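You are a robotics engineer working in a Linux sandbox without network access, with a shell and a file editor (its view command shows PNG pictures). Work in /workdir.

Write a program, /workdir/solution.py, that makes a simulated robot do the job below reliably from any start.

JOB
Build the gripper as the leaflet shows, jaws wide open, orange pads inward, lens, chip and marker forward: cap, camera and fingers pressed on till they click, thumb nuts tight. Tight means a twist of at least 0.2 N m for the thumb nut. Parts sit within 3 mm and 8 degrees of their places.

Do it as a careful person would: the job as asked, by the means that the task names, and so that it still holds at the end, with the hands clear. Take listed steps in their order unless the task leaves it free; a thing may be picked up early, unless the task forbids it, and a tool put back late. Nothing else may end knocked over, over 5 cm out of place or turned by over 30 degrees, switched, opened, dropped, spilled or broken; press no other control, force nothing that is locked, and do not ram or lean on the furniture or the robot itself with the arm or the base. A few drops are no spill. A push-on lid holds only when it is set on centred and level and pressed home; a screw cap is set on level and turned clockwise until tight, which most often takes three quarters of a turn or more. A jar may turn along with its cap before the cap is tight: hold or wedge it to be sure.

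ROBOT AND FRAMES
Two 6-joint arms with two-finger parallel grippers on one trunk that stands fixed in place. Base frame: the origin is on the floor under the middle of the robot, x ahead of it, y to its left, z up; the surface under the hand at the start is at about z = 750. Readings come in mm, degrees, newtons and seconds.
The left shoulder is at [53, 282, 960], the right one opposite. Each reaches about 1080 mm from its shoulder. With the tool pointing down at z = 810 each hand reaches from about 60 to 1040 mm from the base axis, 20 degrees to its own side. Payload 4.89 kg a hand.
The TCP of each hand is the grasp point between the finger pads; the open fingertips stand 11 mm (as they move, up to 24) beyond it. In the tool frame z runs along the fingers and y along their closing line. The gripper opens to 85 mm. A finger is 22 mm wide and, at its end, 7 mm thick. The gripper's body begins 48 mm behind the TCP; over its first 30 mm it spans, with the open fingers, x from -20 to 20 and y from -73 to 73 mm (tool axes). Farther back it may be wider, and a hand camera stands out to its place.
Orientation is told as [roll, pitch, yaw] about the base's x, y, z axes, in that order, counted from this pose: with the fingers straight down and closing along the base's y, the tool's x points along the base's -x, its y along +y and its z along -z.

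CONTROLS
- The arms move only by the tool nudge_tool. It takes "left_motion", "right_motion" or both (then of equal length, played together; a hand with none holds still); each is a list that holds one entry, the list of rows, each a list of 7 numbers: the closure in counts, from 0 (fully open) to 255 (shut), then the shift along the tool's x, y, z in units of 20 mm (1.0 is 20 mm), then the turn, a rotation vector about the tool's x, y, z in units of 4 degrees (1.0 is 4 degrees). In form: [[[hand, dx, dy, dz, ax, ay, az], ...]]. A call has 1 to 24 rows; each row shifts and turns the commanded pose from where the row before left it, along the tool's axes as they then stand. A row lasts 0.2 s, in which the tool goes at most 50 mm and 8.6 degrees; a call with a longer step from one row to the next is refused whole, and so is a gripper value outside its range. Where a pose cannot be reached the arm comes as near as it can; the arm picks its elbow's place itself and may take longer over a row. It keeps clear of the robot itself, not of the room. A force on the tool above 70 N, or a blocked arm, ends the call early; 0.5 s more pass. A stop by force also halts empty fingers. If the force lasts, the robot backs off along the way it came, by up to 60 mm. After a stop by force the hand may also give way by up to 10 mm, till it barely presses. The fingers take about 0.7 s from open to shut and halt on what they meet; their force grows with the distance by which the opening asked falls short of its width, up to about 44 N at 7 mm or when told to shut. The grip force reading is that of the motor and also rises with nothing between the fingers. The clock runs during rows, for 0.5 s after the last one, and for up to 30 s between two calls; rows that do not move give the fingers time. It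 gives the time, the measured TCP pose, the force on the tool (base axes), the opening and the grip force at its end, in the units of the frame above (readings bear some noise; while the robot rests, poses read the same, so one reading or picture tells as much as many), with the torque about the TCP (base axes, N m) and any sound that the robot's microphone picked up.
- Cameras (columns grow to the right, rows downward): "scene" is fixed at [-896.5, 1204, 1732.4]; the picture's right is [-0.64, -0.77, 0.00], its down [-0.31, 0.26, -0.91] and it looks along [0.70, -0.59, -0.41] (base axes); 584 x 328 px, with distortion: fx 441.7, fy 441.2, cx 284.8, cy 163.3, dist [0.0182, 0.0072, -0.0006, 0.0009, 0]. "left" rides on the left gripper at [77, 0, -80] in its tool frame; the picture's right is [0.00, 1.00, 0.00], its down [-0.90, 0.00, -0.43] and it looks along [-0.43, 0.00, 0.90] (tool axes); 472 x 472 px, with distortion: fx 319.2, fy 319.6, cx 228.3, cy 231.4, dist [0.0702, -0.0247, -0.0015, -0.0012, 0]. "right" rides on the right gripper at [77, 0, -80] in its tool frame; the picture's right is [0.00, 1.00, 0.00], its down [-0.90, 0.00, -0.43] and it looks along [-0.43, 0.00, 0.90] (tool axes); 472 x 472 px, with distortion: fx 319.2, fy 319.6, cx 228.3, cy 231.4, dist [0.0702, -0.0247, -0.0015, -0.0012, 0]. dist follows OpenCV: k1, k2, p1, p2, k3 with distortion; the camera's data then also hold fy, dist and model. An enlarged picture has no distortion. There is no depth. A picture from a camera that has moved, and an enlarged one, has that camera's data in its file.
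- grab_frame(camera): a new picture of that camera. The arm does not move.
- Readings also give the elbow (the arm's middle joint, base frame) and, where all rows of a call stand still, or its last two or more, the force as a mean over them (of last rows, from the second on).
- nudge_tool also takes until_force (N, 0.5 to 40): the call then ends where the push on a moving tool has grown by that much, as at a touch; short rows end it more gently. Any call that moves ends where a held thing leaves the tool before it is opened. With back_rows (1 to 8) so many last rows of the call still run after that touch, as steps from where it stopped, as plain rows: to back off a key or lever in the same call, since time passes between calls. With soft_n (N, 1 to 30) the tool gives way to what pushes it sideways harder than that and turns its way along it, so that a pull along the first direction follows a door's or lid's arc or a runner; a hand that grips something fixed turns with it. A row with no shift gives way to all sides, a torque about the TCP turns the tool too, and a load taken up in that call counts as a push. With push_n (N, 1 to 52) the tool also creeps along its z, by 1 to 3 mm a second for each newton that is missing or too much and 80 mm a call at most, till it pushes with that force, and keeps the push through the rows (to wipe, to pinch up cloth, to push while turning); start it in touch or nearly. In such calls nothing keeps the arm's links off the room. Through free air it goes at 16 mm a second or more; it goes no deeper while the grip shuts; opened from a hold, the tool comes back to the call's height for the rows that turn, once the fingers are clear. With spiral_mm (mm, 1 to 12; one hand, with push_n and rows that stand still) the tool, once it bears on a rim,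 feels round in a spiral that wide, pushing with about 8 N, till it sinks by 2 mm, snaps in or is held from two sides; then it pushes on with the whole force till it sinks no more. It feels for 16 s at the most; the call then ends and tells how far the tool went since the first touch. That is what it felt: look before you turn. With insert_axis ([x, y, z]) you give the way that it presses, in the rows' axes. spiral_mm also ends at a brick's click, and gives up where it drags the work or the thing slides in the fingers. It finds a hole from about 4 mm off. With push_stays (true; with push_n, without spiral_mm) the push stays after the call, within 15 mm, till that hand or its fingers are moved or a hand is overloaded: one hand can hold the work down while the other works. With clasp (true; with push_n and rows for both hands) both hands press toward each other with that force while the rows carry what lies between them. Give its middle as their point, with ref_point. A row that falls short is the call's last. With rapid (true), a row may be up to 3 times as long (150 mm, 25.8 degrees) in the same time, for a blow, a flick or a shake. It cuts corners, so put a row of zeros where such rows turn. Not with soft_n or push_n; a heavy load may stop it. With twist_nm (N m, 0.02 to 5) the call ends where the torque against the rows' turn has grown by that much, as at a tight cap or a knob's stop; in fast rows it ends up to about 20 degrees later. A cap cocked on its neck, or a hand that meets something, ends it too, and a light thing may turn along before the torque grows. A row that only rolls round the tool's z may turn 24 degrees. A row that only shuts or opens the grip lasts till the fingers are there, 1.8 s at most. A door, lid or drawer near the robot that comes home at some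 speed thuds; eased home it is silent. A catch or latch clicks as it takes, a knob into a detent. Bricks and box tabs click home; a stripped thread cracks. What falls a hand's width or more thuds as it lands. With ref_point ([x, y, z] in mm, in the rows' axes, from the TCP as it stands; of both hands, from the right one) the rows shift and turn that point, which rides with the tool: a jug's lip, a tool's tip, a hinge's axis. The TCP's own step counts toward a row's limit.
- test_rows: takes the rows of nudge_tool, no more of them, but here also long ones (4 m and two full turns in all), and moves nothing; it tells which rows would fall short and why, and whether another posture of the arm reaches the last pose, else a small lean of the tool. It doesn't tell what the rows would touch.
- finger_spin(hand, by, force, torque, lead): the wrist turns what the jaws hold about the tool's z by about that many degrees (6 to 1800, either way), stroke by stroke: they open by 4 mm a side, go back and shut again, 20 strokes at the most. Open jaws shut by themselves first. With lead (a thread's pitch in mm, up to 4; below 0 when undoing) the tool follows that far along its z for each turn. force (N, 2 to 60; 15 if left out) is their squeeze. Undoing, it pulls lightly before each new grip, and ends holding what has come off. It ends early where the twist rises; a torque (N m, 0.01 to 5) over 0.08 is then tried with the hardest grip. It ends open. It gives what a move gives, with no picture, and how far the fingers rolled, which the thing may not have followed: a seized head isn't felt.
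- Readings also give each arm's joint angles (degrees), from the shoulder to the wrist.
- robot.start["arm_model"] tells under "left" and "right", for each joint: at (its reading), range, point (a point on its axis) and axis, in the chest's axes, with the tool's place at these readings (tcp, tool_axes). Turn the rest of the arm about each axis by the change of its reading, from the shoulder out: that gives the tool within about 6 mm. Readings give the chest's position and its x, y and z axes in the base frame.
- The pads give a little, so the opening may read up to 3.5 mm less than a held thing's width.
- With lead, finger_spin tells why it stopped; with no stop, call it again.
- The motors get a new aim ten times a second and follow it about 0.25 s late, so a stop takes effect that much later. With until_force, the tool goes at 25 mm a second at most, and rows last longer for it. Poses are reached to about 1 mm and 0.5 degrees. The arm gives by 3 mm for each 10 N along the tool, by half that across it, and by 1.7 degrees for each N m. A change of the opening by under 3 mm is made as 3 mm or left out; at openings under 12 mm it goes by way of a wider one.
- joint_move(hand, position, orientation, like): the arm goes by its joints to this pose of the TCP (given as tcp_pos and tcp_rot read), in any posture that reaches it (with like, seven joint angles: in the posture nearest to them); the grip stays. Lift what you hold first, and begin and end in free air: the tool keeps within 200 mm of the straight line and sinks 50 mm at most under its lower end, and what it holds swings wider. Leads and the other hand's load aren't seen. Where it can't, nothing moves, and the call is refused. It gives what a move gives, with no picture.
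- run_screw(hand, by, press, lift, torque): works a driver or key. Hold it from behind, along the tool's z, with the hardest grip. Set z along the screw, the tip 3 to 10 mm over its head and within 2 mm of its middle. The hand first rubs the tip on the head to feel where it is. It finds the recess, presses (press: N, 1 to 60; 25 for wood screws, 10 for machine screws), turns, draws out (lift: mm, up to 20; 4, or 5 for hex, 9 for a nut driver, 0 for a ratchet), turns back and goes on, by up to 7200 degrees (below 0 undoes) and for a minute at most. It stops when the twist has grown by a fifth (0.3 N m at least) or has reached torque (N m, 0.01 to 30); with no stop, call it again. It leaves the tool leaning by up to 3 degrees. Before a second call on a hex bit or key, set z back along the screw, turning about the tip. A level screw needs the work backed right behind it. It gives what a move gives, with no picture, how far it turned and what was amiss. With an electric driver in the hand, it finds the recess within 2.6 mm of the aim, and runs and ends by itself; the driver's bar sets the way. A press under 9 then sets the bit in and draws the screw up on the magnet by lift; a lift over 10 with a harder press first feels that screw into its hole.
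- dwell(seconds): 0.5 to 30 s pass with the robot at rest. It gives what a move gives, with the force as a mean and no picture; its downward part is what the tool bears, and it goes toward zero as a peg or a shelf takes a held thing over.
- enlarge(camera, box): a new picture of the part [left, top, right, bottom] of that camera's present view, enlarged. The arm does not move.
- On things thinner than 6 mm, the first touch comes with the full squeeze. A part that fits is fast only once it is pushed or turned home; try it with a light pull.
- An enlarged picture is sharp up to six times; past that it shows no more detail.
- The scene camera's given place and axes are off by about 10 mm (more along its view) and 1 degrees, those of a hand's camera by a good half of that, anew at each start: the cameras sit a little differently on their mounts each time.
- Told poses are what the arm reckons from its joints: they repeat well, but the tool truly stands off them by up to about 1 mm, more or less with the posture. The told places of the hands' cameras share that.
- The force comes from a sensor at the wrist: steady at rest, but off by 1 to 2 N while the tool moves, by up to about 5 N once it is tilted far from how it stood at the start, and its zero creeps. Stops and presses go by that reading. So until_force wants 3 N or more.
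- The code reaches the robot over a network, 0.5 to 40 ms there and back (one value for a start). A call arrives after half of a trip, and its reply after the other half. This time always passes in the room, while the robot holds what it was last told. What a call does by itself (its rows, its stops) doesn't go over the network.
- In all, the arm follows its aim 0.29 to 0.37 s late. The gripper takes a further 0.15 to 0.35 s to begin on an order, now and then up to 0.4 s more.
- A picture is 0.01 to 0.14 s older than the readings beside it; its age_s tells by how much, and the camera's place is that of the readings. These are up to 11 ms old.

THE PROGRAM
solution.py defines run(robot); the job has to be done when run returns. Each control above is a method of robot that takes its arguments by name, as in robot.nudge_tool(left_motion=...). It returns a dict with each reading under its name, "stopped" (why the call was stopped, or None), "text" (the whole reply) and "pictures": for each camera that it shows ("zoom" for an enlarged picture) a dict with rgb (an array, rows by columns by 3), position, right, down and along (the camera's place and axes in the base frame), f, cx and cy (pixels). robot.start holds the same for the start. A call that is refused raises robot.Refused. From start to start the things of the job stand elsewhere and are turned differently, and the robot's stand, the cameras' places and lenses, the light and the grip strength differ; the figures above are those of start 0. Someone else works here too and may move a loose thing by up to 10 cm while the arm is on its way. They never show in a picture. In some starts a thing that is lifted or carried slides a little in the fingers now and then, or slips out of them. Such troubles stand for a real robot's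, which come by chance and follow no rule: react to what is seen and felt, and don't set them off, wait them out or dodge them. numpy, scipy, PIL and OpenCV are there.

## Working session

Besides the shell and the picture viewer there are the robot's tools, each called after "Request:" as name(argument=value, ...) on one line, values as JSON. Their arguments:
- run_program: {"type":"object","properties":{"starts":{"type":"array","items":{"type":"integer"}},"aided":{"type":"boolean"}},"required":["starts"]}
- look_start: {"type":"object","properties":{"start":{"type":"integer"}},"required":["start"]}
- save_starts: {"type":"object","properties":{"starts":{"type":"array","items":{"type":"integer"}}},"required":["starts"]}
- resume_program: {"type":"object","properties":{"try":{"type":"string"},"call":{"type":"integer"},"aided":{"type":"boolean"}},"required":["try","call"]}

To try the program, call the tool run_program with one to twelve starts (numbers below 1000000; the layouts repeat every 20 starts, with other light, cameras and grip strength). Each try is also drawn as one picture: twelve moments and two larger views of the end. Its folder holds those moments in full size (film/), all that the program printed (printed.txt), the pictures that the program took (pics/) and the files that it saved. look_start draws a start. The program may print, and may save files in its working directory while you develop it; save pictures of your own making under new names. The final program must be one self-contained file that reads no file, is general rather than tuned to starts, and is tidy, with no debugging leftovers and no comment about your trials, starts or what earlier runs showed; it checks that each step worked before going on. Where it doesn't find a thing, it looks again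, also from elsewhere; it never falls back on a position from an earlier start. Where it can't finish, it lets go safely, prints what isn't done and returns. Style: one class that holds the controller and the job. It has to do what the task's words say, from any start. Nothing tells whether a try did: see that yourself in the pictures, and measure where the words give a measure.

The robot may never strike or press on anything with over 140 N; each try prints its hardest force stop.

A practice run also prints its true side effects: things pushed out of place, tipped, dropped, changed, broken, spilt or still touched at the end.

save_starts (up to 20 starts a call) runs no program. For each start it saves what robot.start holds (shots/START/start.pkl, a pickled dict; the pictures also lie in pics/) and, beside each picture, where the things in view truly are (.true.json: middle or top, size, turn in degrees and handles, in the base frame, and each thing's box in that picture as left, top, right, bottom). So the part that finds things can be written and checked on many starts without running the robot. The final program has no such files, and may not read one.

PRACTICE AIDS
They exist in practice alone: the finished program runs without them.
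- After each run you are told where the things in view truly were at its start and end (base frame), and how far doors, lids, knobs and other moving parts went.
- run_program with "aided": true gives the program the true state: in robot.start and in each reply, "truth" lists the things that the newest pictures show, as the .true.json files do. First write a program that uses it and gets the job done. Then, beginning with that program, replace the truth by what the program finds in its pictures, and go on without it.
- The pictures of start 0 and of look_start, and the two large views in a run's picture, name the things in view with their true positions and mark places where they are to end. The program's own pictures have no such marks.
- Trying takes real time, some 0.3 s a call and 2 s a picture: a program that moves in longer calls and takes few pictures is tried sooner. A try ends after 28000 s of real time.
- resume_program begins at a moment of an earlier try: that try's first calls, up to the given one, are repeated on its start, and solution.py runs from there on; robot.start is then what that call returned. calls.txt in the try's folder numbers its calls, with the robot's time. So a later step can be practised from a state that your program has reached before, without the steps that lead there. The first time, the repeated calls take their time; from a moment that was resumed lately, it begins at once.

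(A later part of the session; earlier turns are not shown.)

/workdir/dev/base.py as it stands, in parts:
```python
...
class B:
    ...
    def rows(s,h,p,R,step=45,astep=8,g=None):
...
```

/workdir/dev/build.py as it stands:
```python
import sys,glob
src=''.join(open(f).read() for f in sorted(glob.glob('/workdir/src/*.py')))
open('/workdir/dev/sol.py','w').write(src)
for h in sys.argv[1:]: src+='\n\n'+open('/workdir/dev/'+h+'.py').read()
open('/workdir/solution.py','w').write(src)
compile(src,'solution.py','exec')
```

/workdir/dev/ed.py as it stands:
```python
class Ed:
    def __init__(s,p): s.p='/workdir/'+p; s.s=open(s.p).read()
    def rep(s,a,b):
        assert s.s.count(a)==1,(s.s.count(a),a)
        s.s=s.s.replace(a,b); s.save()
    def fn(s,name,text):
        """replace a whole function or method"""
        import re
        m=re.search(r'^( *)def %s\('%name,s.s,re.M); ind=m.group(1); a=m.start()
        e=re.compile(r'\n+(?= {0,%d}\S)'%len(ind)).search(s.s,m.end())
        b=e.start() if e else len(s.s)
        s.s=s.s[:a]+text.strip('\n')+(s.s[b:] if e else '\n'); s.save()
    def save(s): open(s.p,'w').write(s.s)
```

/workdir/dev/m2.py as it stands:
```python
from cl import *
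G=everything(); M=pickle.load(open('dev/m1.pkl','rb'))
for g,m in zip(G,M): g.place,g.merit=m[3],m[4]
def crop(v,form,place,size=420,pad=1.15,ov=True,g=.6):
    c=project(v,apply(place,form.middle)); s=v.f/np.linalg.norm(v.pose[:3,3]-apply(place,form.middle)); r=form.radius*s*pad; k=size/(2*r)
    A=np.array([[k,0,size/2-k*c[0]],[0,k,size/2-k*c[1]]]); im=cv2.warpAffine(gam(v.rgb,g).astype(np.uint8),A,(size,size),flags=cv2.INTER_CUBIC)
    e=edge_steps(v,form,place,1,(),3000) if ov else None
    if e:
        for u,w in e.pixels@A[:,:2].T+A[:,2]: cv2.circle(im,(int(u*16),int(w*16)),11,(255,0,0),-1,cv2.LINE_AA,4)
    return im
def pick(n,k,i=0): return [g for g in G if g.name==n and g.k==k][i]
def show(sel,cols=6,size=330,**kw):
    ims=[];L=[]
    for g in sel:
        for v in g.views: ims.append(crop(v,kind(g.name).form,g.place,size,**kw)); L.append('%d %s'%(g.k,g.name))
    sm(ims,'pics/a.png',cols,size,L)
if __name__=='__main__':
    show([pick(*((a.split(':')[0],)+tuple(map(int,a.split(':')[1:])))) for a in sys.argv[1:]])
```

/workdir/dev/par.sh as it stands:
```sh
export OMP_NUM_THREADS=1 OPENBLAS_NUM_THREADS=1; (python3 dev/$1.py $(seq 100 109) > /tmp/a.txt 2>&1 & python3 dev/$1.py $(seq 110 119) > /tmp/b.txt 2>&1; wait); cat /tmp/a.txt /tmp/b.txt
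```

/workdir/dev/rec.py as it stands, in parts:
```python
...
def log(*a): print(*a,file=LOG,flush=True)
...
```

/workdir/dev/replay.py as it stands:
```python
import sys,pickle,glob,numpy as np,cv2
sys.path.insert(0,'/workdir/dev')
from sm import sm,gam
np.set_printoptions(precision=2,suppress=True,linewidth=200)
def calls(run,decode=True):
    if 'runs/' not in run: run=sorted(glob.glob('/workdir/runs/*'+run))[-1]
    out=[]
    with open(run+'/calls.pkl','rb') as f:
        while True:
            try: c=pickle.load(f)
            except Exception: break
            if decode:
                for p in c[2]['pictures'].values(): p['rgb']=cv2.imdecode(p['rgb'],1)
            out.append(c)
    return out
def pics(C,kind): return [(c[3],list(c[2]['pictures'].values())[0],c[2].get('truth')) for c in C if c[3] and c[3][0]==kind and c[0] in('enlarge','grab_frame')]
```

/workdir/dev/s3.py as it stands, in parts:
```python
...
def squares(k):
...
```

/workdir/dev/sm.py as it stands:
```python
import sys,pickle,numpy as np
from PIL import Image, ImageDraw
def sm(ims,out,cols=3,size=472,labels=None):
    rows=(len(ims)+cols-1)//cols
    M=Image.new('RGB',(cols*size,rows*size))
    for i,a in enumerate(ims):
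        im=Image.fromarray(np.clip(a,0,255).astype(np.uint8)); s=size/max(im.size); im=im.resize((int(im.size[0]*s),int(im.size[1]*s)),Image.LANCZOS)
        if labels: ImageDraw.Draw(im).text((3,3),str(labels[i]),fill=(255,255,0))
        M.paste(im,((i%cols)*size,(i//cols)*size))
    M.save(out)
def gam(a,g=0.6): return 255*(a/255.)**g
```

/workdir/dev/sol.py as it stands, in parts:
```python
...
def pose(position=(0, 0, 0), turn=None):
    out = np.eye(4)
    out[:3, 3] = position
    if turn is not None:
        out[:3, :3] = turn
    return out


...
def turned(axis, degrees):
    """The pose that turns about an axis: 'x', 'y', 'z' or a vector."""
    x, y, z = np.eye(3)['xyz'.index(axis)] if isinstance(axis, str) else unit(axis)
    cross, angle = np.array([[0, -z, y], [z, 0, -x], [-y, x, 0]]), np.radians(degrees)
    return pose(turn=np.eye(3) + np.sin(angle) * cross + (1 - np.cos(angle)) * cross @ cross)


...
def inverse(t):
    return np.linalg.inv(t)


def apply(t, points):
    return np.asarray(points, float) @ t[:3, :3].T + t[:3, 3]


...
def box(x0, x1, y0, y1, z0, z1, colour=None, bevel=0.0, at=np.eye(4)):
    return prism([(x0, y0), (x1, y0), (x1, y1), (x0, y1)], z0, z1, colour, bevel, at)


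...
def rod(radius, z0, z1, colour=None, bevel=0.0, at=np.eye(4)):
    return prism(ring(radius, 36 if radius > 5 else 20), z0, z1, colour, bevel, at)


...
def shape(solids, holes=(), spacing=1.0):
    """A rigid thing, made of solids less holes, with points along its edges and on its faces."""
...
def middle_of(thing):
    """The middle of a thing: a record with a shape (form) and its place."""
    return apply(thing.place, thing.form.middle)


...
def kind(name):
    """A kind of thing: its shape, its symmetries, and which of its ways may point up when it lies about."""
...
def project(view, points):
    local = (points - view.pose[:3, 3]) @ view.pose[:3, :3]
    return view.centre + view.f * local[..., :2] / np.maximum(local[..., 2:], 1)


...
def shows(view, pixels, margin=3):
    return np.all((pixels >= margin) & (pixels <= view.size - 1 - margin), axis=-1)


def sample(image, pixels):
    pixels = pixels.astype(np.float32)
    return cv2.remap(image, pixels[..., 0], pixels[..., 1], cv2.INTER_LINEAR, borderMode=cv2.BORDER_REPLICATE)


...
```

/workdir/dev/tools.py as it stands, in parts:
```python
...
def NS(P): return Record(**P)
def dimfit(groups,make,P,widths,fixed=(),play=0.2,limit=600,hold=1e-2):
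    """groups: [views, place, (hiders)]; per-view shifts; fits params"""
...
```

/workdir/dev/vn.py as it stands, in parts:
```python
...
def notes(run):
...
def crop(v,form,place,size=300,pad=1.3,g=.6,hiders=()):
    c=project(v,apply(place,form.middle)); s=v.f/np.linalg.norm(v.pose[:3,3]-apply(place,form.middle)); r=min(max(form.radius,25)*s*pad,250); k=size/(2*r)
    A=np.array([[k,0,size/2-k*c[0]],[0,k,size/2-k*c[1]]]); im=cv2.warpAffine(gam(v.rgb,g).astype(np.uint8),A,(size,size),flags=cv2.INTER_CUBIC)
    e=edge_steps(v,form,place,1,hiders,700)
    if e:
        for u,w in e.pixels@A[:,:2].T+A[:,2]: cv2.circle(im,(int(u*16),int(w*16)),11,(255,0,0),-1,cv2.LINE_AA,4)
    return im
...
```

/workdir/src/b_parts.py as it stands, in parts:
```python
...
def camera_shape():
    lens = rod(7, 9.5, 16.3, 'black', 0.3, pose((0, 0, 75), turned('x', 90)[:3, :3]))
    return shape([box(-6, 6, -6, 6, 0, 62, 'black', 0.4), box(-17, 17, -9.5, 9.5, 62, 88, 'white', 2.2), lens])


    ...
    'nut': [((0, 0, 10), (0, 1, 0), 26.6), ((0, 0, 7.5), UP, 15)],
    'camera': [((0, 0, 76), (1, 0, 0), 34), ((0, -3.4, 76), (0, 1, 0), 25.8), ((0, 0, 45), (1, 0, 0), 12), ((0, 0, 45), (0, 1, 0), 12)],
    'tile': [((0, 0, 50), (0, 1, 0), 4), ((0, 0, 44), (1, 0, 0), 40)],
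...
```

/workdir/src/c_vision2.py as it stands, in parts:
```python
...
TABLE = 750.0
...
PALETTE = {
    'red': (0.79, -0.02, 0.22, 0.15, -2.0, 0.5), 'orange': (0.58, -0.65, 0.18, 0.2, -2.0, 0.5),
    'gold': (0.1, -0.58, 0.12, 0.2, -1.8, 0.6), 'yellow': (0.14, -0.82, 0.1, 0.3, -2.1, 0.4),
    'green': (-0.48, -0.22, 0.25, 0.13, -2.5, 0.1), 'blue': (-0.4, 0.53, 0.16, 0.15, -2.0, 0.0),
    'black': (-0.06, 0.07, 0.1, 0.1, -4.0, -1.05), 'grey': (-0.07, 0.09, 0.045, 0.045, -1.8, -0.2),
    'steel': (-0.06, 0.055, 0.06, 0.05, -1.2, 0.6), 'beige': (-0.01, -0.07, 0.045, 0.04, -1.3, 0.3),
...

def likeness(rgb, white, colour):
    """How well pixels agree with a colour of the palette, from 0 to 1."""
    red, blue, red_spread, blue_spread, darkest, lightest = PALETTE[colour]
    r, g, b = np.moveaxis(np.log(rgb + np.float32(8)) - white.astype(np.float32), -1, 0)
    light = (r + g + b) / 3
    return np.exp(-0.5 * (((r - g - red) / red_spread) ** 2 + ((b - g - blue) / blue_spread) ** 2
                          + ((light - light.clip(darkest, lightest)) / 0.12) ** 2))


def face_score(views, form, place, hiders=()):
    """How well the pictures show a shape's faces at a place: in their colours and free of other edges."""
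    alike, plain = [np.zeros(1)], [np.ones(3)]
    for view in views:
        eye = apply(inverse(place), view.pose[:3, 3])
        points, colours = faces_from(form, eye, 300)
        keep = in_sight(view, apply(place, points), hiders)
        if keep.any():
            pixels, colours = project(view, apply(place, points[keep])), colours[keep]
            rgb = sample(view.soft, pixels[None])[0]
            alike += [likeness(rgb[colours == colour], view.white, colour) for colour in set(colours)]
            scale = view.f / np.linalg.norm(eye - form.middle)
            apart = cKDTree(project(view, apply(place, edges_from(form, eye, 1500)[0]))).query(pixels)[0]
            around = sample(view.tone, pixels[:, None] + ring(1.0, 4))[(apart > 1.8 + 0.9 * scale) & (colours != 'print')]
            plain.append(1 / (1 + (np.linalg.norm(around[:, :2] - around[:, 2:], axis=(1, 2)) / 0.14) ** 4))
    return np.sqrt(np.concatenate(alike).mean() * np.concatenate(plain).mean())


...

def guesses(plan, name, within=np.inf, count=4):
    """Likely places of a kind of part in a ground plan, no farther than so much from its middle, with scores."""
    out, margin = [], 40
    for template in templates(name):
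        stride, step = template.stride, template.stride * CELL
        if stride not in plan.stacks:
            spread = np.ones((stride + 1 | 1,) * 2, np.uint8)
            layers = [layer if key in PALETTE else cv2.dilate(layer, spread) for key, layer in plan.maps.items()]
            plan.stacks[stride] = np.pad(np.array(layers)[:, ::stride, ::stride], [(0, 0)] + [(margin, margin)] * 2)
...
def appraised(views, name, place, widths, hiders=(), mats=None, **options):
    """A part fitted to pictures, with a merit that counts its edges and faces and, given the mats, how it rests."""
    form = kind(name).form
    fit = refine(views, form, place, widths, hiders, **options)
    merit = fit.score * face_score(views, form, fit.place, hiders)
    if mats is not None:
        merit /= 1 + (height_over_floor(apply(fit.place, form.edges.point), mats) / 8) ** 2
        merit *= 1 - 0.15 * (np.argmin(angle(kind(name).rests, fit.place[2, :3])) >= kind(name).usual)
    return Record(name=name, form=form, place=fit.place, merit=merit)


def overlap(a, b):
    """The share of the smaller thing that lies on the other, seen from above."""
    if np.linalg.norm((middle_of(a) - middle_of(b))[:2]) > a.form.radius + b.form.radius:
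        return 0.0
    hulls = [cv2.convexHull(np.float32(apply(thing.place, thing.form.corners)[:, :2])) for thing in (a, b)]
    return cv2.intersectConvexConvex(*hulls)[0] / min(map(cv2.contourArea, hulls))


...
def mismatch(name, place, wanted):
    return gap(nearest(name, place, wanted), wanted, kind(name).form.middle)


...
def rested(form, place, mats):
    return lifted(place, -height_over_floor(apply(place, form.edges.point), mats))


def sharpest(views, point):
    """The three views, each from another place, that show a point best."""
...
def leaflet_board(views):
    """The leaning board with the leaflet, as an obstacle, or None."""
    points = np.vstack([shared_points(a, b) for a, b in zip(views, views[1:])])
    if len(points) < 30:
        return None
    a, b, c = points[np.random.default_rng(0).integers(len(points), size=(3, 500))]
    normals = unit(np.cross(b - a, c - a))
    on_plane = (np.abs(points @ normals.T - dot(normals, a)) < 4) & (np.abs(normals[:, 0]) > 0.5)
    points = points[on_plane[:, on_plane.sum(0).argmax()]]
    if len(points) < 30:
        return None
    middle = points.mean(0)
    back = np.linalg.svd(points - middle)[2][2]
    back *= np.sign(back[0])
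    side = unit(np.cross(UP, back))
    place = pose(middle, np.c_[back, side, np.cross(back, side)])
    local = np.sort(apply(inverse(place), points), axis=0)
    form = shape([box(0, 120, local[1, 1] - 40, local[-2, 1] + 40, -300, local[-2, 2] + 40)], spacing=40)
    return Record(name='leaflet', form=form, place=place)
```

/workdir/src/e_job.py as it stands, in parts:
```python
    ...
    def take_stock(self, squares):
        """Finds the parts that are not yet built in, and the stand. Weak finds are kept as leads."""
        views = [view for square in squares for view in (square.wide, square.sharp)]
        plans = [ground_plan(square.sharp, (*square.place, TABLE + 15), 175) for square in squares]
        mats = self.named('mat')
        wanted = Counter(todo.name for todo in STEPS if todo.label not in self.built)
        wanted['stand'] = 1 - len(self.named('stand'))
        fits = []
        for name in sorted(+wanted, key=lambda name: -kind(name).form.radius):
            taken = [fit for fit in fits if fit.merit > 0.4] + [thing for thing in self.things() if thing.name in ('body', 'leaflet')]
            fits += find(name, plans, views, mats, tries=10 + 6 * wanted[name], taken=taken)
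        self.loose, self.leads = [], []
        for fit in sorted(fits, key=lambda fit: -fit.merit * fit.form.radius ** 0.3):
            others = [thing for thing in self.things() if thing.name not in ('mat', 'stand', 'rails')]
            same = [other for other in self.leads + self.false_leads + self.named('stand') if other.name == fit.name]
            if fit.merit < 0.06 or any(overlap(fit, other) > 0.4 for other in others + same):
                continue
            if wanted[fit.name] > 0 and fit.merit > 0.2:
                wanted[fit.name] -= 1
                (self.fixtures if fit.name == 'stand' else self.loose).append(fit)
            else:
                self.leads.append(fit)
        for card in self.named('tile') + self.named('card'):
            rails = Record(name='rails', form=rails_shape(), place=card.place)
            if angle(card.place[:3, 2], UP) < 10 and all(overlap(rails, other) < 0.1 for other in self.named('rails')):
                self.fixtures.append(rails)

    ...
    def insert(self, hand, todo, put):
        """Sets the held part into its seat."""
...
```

View /workdir/pics/a.png

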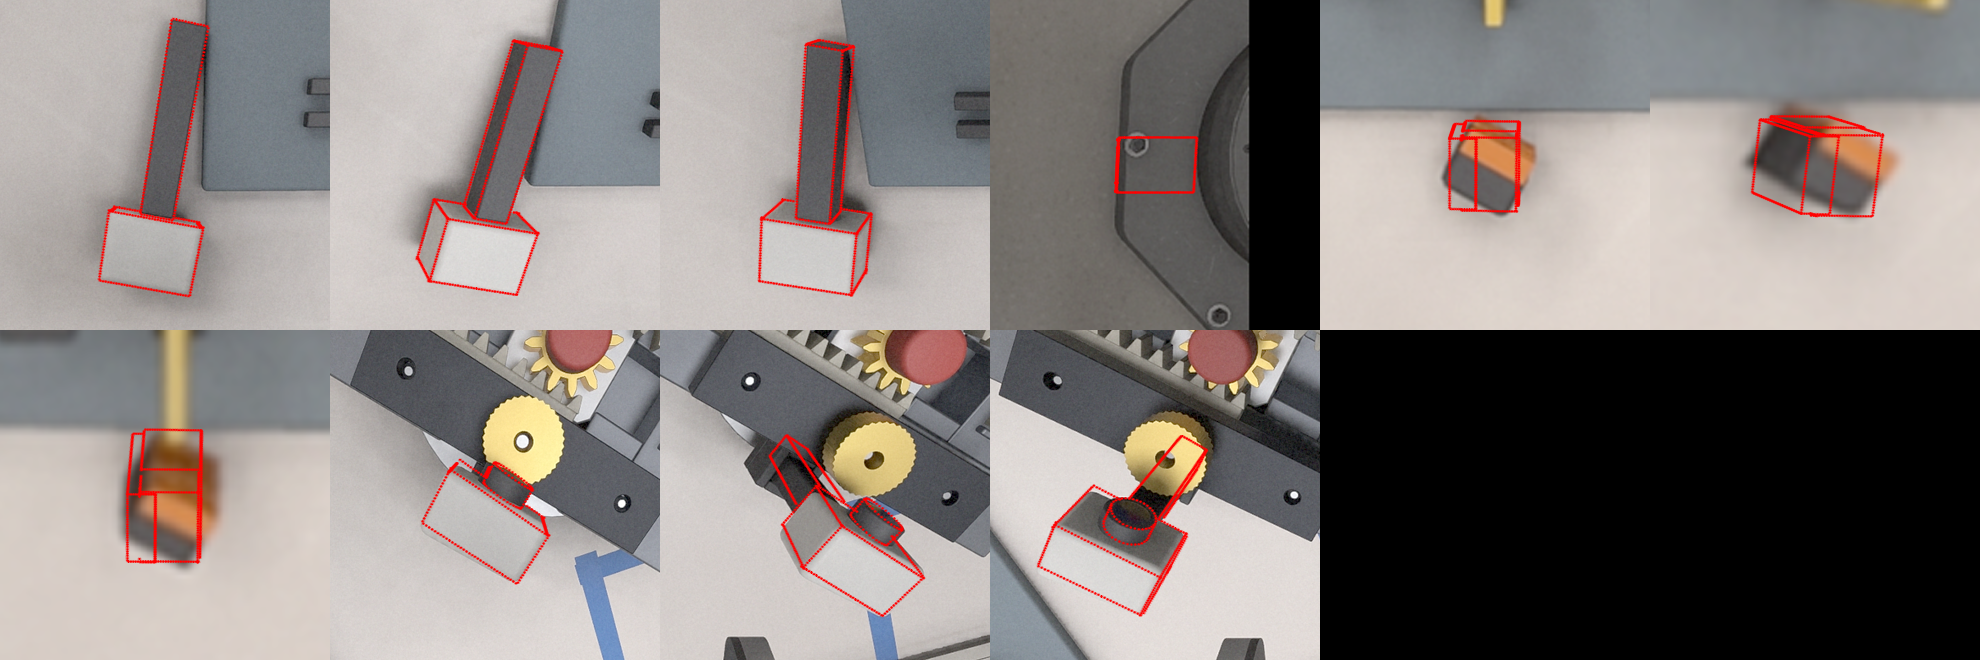

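```bash
cd /workdir && grep -A4 "plan right camera cost" runs/015_start101/log.txt | grep grip; python3 - <<'EOF'
import sys; sys.path.insert(0,'dev')
from ed import Ed
V=Ed('src/c_vision2.py')
V.fn('height_over_floor','''
def height_over_floor(points, mats, grown=0):
    """How far the lowest of the points lies above the table or the mat under it."""
    floor = np.full(len(points), TABLE)
    for mat in mats:
        floor[np.abs(apply(inverse(mat.place), points)[:, :2]).max(1) < 120 + grown] += 8
    return (points[:, 2] - floor).min()
''')
V.rep("        merit /= 1 + (height_over_floor(apply(fit.place, form.edges.point), mats) / 8) ** 2\n",
"        least, most = (height_over_floor(apply(fit.place, form.edges.point), mats, grown) for grown in (3, -3))\n        merit /= 1 + (np.clip(0, least, most) / 8) ** 2\n")
V.rep("np.concatenate(plain).mean())","max(0.2, np.concatenate(plain).mean()))")
V.rep("local[-2, 1] + 40, -300, local","local[-2, 1] + 40, (TABLE - 5 - middle[2]) / place[2, 2], local")
E=Ed('src/e_job.py')
E.rep("""        for fit in sorted(fits, key=lambda fit: -fit.merit * fit.form.radius ** 0.3):
""","""        for fit in fits:
            beyond = min(np.abs(apply(inverse(mat.place), middle_of(fit))[:2]).max() for mat in mats) - 150
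            fit.merit /= 1 + (max(0, beyond) / 150) ** 2
        for fit in sorted(fits, key=lambda fit: -fit.merit * fit.form.radius ** 0.3):
""")
EOF
python3 dev/build.py rec h_steps; cat > dev/v8.py <<'EOF'
from vn import *
import m2
GG=[[g.views,g.place,[]] for g in m2.G if g.name=='camera' and g.merit>.5]
for run,ns in(('015_start109',(91,94,102)),('015_start101',(86,89,93))):
    get=notes(run)
    for n in ns: N=get(n); GG.append([N.views,N.items[0].place,[t for t in N.things if t.name=='stand']])
mk_=lambda p:shape([box(-p.a,p.a,-p.a,p.a,0,p.z,'black',.4),box(-p.w,p.w,-p.d,p.e,p.z,p.h,'white',2.2),rod(p.r,p.d,p.l,'black',.3,pose((0,0,75),turned('x',90)[:3,:3]))])
for e in 9.5,11.5:
    H=[list(g) for g in GG]; P=dimfit(H,mk_,dict(a=6,z=62,w=17,d=9.5,e=e,h=88,r=7,l=16.3),(1.5,1,.6,.4,.3,.2,.2))
F=mk_(NS(P)); sm([crop(v,F,g[1],330,1.0) for g in (H[-1],H[-4]) for v in g[0]],'pics/a.png',6,330)
EOF
python3 dev/v8.py; bash dev/par.sh s3 | grep -E "MISS|\[d" | cut -c1-260
```

```text
494/1156   grip 25.90 25.80 19.90 [0.60 1.60 1.10] 
score 0.74 a=5.86 z=61.85 w=16.81 d=10.00 e=9.43 h=87.65 r=7.83 l=16.14
score 0.74 a=5.86 z=61.85 w=16.81 d=9.99 e=9.53 h=87.64 r=7.85 l=16.12
102 18s  moto 51 roll 72 MISS[(19, 537, 319), (19, 535, -270), (18, 844, 65)] pini 60 rack 60 54 cove 74 65 cap 77 nut 72 58 tile 31 card 28 came 64 fing 63 63 tip 61 40 stan 63
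108 19s  moto 47 roll 52 MISS[(18, 485, 270), (18, 470, 285), (16, 485, 256)] pini 50 rack 59 53 cove 58 58 cap 69 nut 67 49 tile 47 card 32 came 52 fing 65 56 tip 44 31 stan 57
112 20s  moto 45 roll 71 70 pini 46 rack 60 50 cove 54 53 cap 68 nut 68 62 tile MISS[(19, 728, -260), (8, 620, 439), (8, 590, 431)] card 24 came 49 fing 55 53 tip 53 33 stan 37
116 17s  moto 50 roll 65 22[d378 t87/0] pini 39 rack 53 47 cove 72 59 cap 38 nut 49 MISS[] tile 43 card 39 came 55 fing 60 52 tip 60 34 stan 60
118 17s  moto 43 roll 63 33[d144 t77/0] pini 39 rack 54 46 cove 73 70 cap 65 nut 55 51 tile 39 card 50 came 75 fing 66 54 tip 57 54 stan 67
119 21s  moto 38 roll 61 49 pini 43 rack 50 MISS[(19, 564, 325), (18, 589, 333)] cove 79 75 cap 40 nut 57 56 tile 27 card 29 came 57 fing 58 51 tip 67 48 stan 66
```

```bash
cd /workdir && python3 - <<'EOF'
import sys; sys.path.insert(0,'dev')
from ed import Ed
B=Ed('src/b_parts.py')
B.rep("lens = rod(7, 9.5, 16.3, 'black'","lens = rod(8, 10, 16, 'black'")
B.rep("box(-17, 17, -9.5, 9.5, 62, 88, 'white', 2.2)","box(-17, 17, -10, 10, 62, 88, 'white', 2.5)")
B.rep("((0, -3.4, 76), (0, 1, 0), 25.8)","((0, -3, 76), (0, 1, 0), 26)")
EOF
python3 dev/build.py rec h_steps; python3 dev/v5.py 102:roller:514:289 118:roller:549:321 116:roller:620:413 108:roller:469:286; python3 - <<'EOF'
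import sys; sys.path.insert(0,'dev')
from s3 import *
A,S=squares(116); a=cv2.imread('pics/a.png')[:,:,::-1]
x,y=np.meshgrid(np.arange(700,-700,-.78),np.arange(950,330,-.78)); P=np.stack([y,x,np.full_like(x,760)],-1); im=np.zeros(x.shape+(3,),np.uint8); best=np.full(x.shape,1e9)
for s in S:
  for v,pen in((s.sharp,0),(s.wide,1000)):
    px=project(v,P); d=np.linalg.norm(P[...,:2]-s.place,axis=-1)+pen; m=shows(v,px)&(d<best); im[m]=sample(v.rgb,px)[m]; best[m]=d[m]
out=np.zeros((a.shape[0]+im.shape[0],1800,3),np.uint8); out[:a.shape[0],:a.shape[1]]=a; out[a.shape[0]:,:im.shape[1]]=gam(im,.7); cv2.imwrite('pics/a.png',out[:,:,::-1])
EOF
```

```text
102:roller:514:289 [514. 289. 765.] n 120 top 0.94
  #19 0.69 [1. 0. 0.] edge 0.40 face 0.37 [0.99 0.03 0.11] [513.22 289.59 755.6 ] floor -2.9
  #69 0.55 [-0.  0.  1.] edge 0.50 face 0.66 [0.01 0.19 0.98] [512.89 289.27 754.87] floor -2.7
118:roller:549:321 [549. 321. 765.] n 120 top 0.98
  #31 0.65 [1. 0. 0.] edge 0.50 face 0.40 [ 0.98 -0.16 -0.08] [547.7  321.89 758.34] floor 0.0
  #36 0.62 [1. 0. 0.] edge 0.54 face 0.41 [ 0.97 -0.21 -0.09] [547.6  321.04 758.68] floor 0.3
  #50 0.59 [1. 0. 0.] edge 0.36 face 0.37 [ 0.98 -0.19 -0.07] [547.58 321.46 758.2 ] floor -0.1
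  #54 0.58 [-0.  0.  1.] edge 0.43 face 0.51 [ 0.02 -0.19  0.98] [549.65 322.03 758.51] floor 0.9
116:roller:620:413 [620. 413. 765.] n 120 top 0.90
  #43 0.65 [-0.  0.  1.] edge 0.55 face 0.51 [-0.21  0.06  0.98] [619.62 415.32 752.58] floor -5.2
  #57 0.57 [-0.  0.  1.] edge 0.55 face 0.51 [-0.21  0.06  0.98] [619.62 415.32 752.58] floor -5.2
  #112 0.33 [-0.  0.  1.] edge 0.27 face 0.43 [-0.25 -0.01  0.97] [621.44 421.15 760.11] floor 2.2
108:roller:469:286 [469. 286. 765.] n 120 top 0.94
  #19 0.69 [1. 0. 0.] edge 0.48 face 0.39 [0.99 0.06 0.1 ] [466.42 287.36 757.19] floor -1.3
  #35 0.65 [1. 0. 0.] edge 0.56 face 0.39 [ 0.99  0.04 -0.14] [470.45 285.78 761.26] floor 2.6
  #47 0.59 [-0.  0.  1.] edge 0.63 face 0.74 [-0.02  0.23  0.97] [466.25 288.15 754.59] floor -3.2
  #113 0.38 [-0.  0.  1.] edge 0.32 face 0.57 [0.18 0.17 0.97] [468.79 296.75 758.59] floor 0.6
```

View /workdir/pics/a.png

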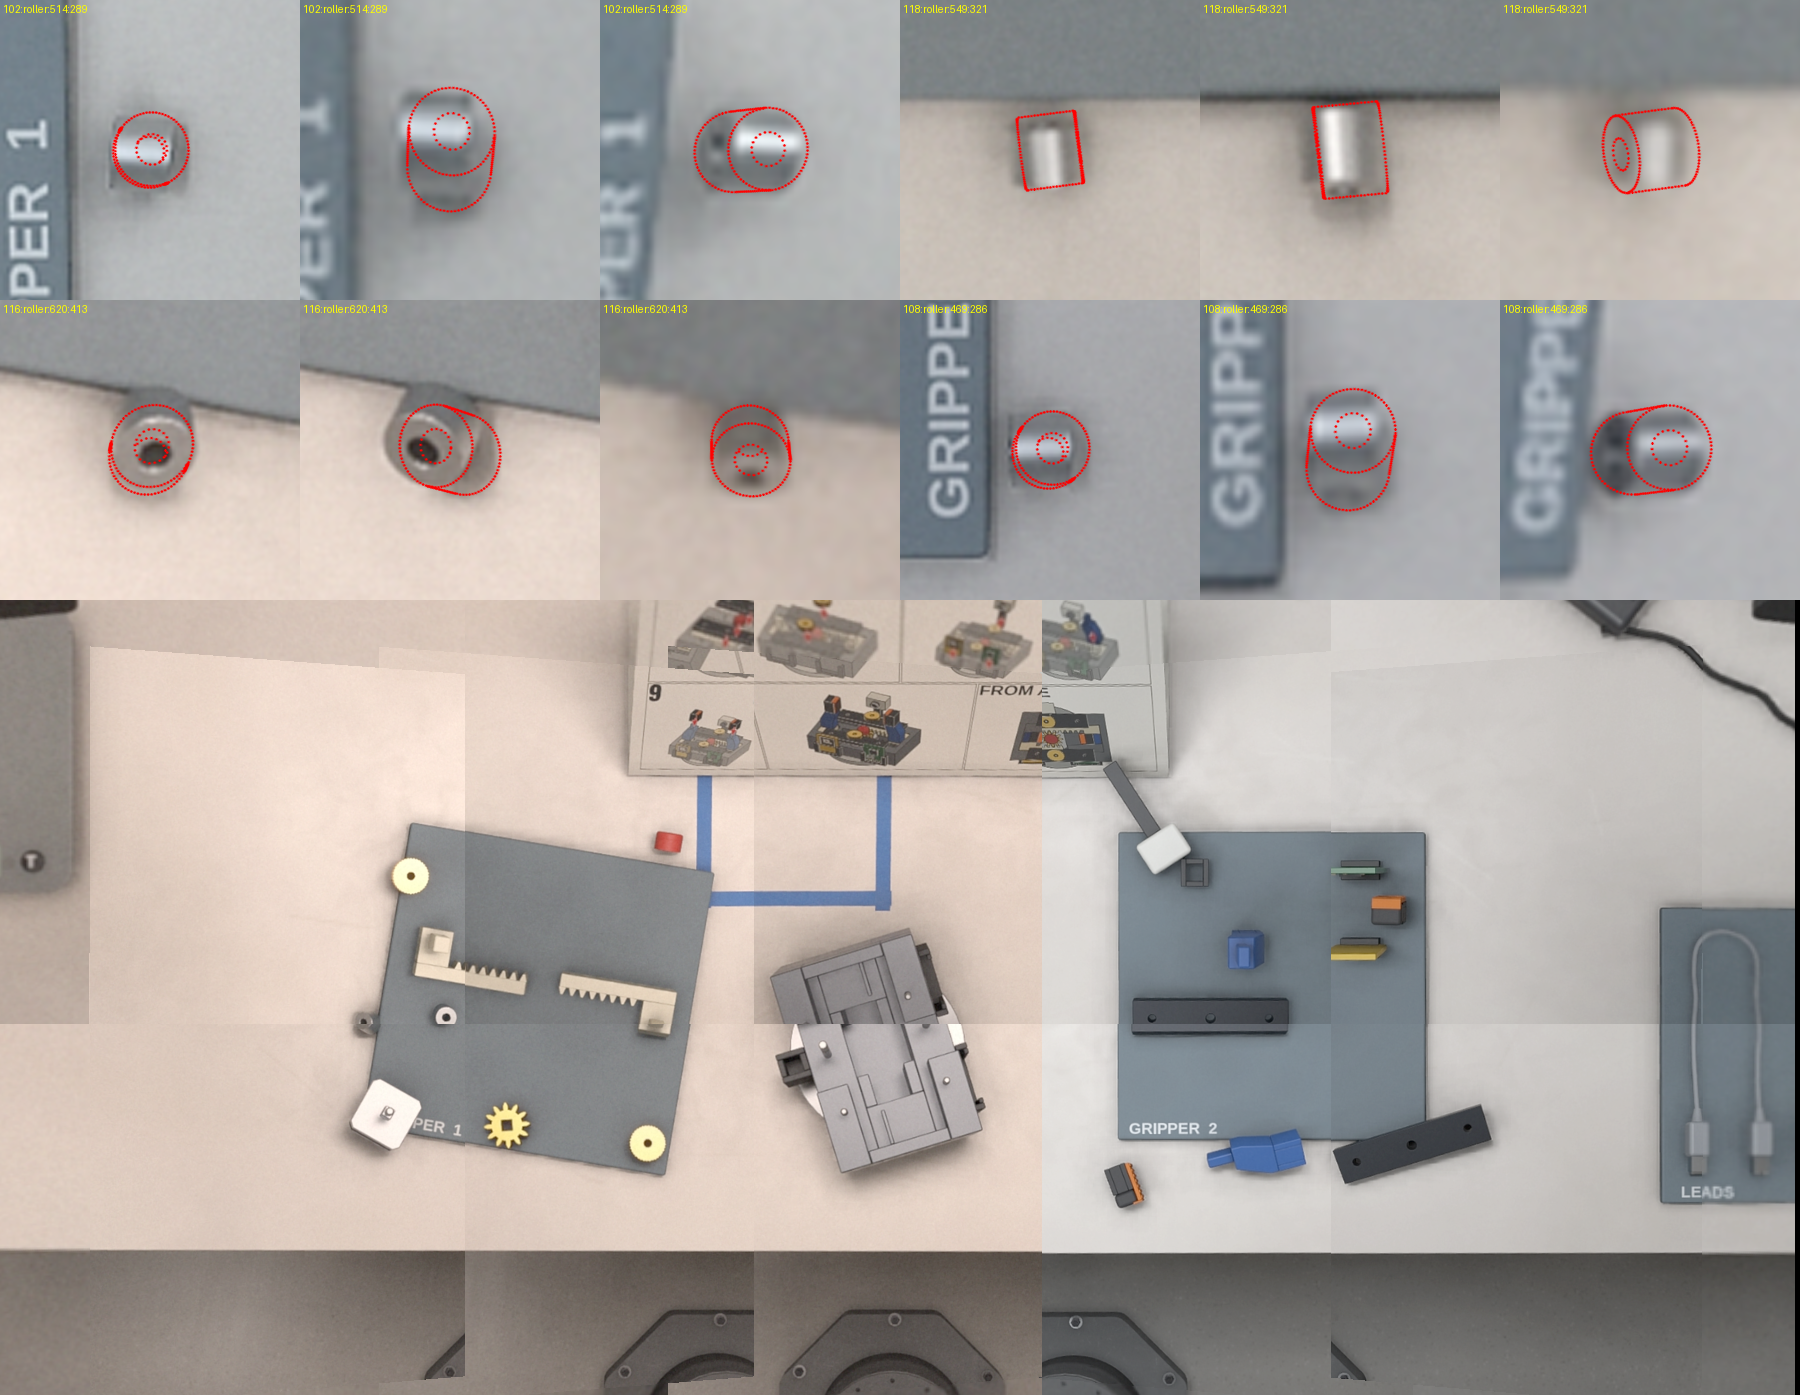

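```bash
cd /workdir && python3 - <<'EOF'
import sys; sys.path.insert(0,'dev')
from ed import Ed
V=Ed('src/c_vision2.py')
V.fn('likeness','''
def likeness(rgb, white, colour):
    """How well pixels agree with a colour of the palette, from 0 to 1. A burnt-out channel may be brighter than it reads."""
    red, blue, red_spread, blue_spread, darkest, lightest = PALETTE[colour]
    levels = np.log(rgb + np.float32(8)) - np.float32(white + (red, 0, blue))
    burnt = (rgb > 250) & (rgb.min(-1, keepdims=True) <= 250)
    r, g, b = np.moveaxis(np.where(burnt, levels.max(-1, keepdims=True), levels), -1, 0)
    light = (np.log(rgb + np.float32(8)) - np.float32(white)).mean(-1)
    return np.exp(-0.5 * (((r - g) / red_spread) ** 2 + ((b - g) / blue_spread) ** 2
                          + ((light - light.clip(darkest, lightest)) / 0.12) ** 2))
''')
V.fn('find','''
def find(name, plans, views, mats=(), within=np.inf, tries=6, hiders=(), taken=(), wanted=0):
    """The best fits of a kind of part to the views, from guesses in the ground plans that lie on nothing taken.

    The search goes on beyond so many tries while fewer good fits than wanted have turned up.
    """
    form, fits, good, tried = kind(name).form, [], [], []
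    trust = (10, 10, 0.5, 0.1, 0.1, 10) if kind(name).fixed else (6, 15)
    for _, place in sorted((guess for plan in plans for guess in guesses(plan, name, within)), key=lambda guess: -guess[0]):
        if len(tried) >= (tries if len(good) >= wanted else 70):
            break
        guess = Record(form=form, place=rested(form, place, mats))
        if (any(overlap(guess, other) > 0.6 for other in list(taken) + good * (len(tried) >= tries))
                or any(np.all(np.less(mismatch(name, guess.place, other), (5, 20))) for other in tried)):
            continue
        tried.append(guess.place)
        fit = appraised(sharpest(views, middle_of(guess)), name, guess.place, (2.5, 1.5, 1, 0.6, 0.4), hiders, mats,
                        trust=trust, play=0.4, limit=250)
        fits.append(fit)
        if fit.merit > 0.4 and all(overlap(fit, other) < 0.4 for other in good):
            good.append(fit)
    return sorted(fits, key=lambda fit: -fit.merit)
''')
V.rep("def guesses(plan, name, within=np.inf, count=4):","def guesses(plan, name, within=np.inf, count=5):")
V.rep("    if mats is not None:\n","    if mats is not None:\n        merit *= 1 if len(views) > 1 or kind(name).fixed else 0.5\n")
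E=Ed('src/e_job.py')
E.rep("tries=10 + 6 * wanted[name], taken=taken)","tries=4 + 4 * wanted[name], taken=taken, wanted=wanted[name])")
EOF
python3 dev/build.py rec h_steps; bash dev/par.sh s3 | cut -c1-260 > /tmp/o.txt; grep -E "MISS|\[d" /tmp/o.txt; cut -c1-8 /tmp/o.txt | tr '\n' ' '
```

```text
100 26s  moto 47 roll 68 55 pini 49 rack 63 56 cove 80 69 cap 68 nut 67 52 tile 32[d6 t4/0] card 36 came 62 fing 56 55 tip 49 33 stan 57
102 28s  moto 51 roll 72 29[d3 t11/90] pini 60 rack 60 54 cove 74 65 cap 78 nut 72 58 tile 31 card 28 came 64 fing 63 63 tip 61 40 stan 63
108 22s  moto 47 roll 52 40[d5 t13/90] pini 50 rack 59 53 cove 59 58 cap 71 nut 67 49 tile 47 card 32 came 52 fing 65 56 tip 44 31 stan 57
112 28s  moto 45 roll 71 70 pini 47 rack 60 50 cove 54 53 cap 67 nut 69 63 tile MISS[(19, 728, -260), (12, 751, -330), (11, 562, -129)] card 24 came 48 fing 54 53 tip 53 33 stan 37
116 29s  moto 50 roll 66 MISS[(19, 619, 415), (18, 752, -230), (18, 538, 364)] pini 40 rack 53 47 cove 72 59 cap 38 nut 62 MISS[(12, 825, -122)] tile 43 card 39 came 55 fing 60 52 tip 60 34 stan 60
118 21s  moto 43 roll 63 33[d144 t77/0] pini 39 rack 54 46 cove 73 70 cap 67 nut 53 50 tile 39 card 50 came 74 fing 66 54 tip 57 54 stan 67
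119 24s  moto 38 roll 61 49 pini 43 rack 50 25[d23 t99/0] cove 79 75 cap 40 nut 57 55 tile 27 card 29 came 59 fing 58 45[d3 t92/109] tip 67 48 stan 66
100 26s  101 20s  102 28s  103 25s  104 23s  105 22s  106 23s  107 24s  108 22s  109 21s  110 24s  111 21s  112 28s  113 24s  114 24s  115 22s  116 29s  117 24s  118 21s  119 24s  
```

```bash
cd /workdir && python3 dev/v5.py 116:nut:735:378 116:nut:527:192; python3 - <<'EOF'
import sys; sys.path.insert(0,'dev')
from s3 import *
A,S=squares(116)
for s in S:
    for p in (735,378,773),(527,192,773):
        px=project(s.sharp,np.array(p)+[6.,0,0])
        if shows(s.sharp,px): c=sample(s.sharp.soft,px[None,None])[0]; print(p,c,np.exp(s.sharp.white)-8,likeness(c,s.sharp.white,'gold'))
EOF
```

```text
116:nut:735:378 [735. 378. 765.] n 151 top 0.90
  #0 0.90 [-0.  0.  1.] edge 0.72 face 0.86 [ 0.02 -0.06  1.  ] [735.3  381.15 766.7 ] floor 0.8
  #1 0.82 [0.42 0.   0.91] edge 0.72 face 0.86 [-0.03 -0.05  1.  ] [735.34 381.19 766.72] floor 0.8
  #2 0.82 [-0.  0.  1.] edge 0.71 face 0.86 [ 0.03 -0.06  1.  ] [735.32 381.15 766.67] floor 0.7
  #3 0.81 [0.42 0.   0.91] edge 0.72 face 0.87 [-0.06  0.02  1.  ] [735.28 381.18 766.74] floor 0.9
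116:nut:527:192 [527. 192. 765.] n 151 top 0.90
(735, 378, 773) [[254 253 207]] [218. 193. 176.] [1.]
(735, 378, 773) [[216 165  73]] [218. 193. 176.] [0.85]
(527, 192, 773) [[255 248 174]] [218. 193. 176.] [0.01]
```

```bash
cd /workdir && python3 - <<'EOF'
import sys; sys.path.insert(0,'dev')
from ed import Ed
V=Ed('src/c_vision2.py')
V.rep("burnt = (rgb > 250) & (rgb.min(-1, keepdims=True) <= 250)","burnt = (np.minimum(rgb, rgb[..., 1:2]) > 236) & (rgb[..., 2:] < 236)")
V.rep("'red': (0.79, -0.02, 0.22, 0.15, -2.0, 0.5), 'orange': (0.58, -0.65, 0.18, 0.2, -2.0, 0.5)","'red': (0.79, -0.02, 0.22, 0.15, -2.0, -0.1), 'orange': (0.58, -0.68, 0.18, 0.2, -2.0, -0.1)")
EOF
python3 dev/build.py rec h_steps; python3 dev/s3.py 116 | cut -c1-260; python3 - <<'EOF'
import sys; sys.path.insert(0,'dev')
from replay import *
C=calls('runs/015_start109',False)
print(C[337][2]['text'])
print([k for k in C[0][2]])
EOF
ls runs/015_start109; sed -n '336,340p' runs/015_start109/calls.txt | cut -c1-200
```

```text
116 25s  moto 50 roll 66 MISS[(19, 619, 415), (18, 752, -230), (18, 538, 364)] pini 42 rack 53 47 cove 72 59 cap 38 nut 69 62 tile 43 card 39 came 55 fing 60 52 tip 60 34 stan 60
clock: 496.7
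left_tcp_pos: [641.3, -0.2, 854.0]
left_tcp_rot: [-0.3, 0.1, -18.9]
left_ft_force: [-0.1, 0.2, -0.6]
left_moment: [-0.02, 0.06, 0.01]
left_gripper_width: 26.0
left_finger_force: 29.3
left_joint angles: [25.0, 38.6, 0.0, 81.4, 120.0, 89.7, 6.1]
left_elbow: [296.9, 302.0, 1291.9]
right_tcp_pos: [499.3, -520.5, 1130.2]
right_tcp_rot: [0.0, 0.0, -89.7]
right_ft_force: [-1.2, 0.1, -0.7]
right_moment: [-0.03, -0.19, -0.03]
right_gripper_width: 39.2
right_finger_force: 0.1
right_joint angles: [-30.1, -8.3, 0.0, 99.5, 91.2, 90.0, 59.5]
right_elbow: [9.9, -383.0, 1381.0]
left joints allow a turn about the tool's z of: [180.0, -160.0]
chest position: [-0.0, 0.0, 960.0]
chest axes: [[1.0, 0.0, 0.0], [0.0, 1.0, 0.0], [0.0, 0.0, 1.0]]
stopped in row 5 (left hand): the force on the tool changed by as much as was asked; the commanded pose now lies on the row's line, as far along as the tool got
['stopped', 'text', 'clock', 'left_tcp_pos', 'left_tcp_rot', 'left_ft_force', 'left_moment', 'left_gripper_width', 'left_finger_force', 'left_joint angles', 'left_elbow', 'right_tcp_pos', 'right_tcp_rot', 'right_ft_force', 'right_moment', 'right_gripper_width', 'right_finger_force', 'right_joint angles', 'right_elbow', 'chest position', 'chest axes', 'pictures', 'arm_model']
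calls.pkl
calls.txt
film
film.png
log.txt
notes.pkl
pics
printed.txt
solution.py
336 495.0 s nudge_tool
337 496.7 s nudge_tool
338 562.7 s finger_spin
339 626.6 s finger_spin
340 691.2 s finger_spin
```

```bash
cd /workdir && python3 - <<'EOF'
import sys; sys.path.insert(0,'dev')
from replay import *
C=calls('runs/015_start109',False)
for h,ns in(('left',range(309,313)),('right',range(554,559))):
  for n in ns:
    r=C[n][2]; kw=C[n][1]; rows=np.array(kw[h+'_motion'][0]); print(n,r['clock'],rows[:,1:4].sum(0)*20,r[h+'_tcp_pos'],r[h+'_ft_force'],r[h+'_gripper_width'],r.get('heard'),r['text'].split('\n')[-1][:100])
EOF
```

```text
309 459.8 [ 0.97 -0.26 16.48] [663.5, -26.6, 837.1] [0.4, 0.1, 3.3] 20.8 None chest axes: [[1.0, 0.0, 0.0001], [0.0, 1.0, 0.0], [-0.0001, 0.0, 1.0]]
310 462.4 [0. 0. 0.] [664.7, -27.2, 832.3] [-8.1, 4.9, 34.3] 20.8 snap heard: snap
311 464.6 [0. 0. 0.] [664.7, -27.3, 832.3] [0.1, 0.7, -0.3] 32.0 None chest axes: [[1.0, 0.0, 0.0], [0.0, 1.0, 0.0], [0.0, 0.0, 1.0]]
312 466.5 [  0.   0. -50.] [661.5, -25.5, 865.3] [0.8, 0.4, -0.8] 32.0 None chest axes: [[1.0, 0.0, 0.0], [0.0, 1.0, 0.0], [0.0, 0.0, 1.0]]
554 1244.8 [ 0.48  0.17 26.9 ] [705.0, -73.9, 884.3] [-0.6, -1.0, -2.1] 34.0 None stopped in row 5 (right hand): the force on the tool changed by as much as was asked; the commanded 
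555 1262.9 [0. 0. 0.] [704.8, -73.6, 871.4] [2.3, -4.8, 8.7] 34.0 None chest axes: [[1.0, 0.0, 0.0002], [0.0, 1.0, 0.0001], [-0.0002, -0.0001, 1.0]]
556 1265.6 [0. 0. 0.] [704.5, -73.2, 856.3] [-2.8, -2.5, 25.8] 33.6 snap heard: snap
557 1267.7 [0. 0. 0.] [704.9, -73.6, 855.8] [-0.3, -0.2, -0.2] 45.6 None chest axes: [[1.0, 0.0, 0.0], [0.0, 1.0, 0.0], [0.0, 0.0, 1.0]]
558 1269.6 [  0.   0. -50.] [702.5, -71.9, 892.8] [-0.3, -0.4, -0.9] 45.6 None chest axes: [[1.0, 0.0, 0.0], [0.0, 1.0, 0.0], [0.0, 0.0, 1.0]]
```

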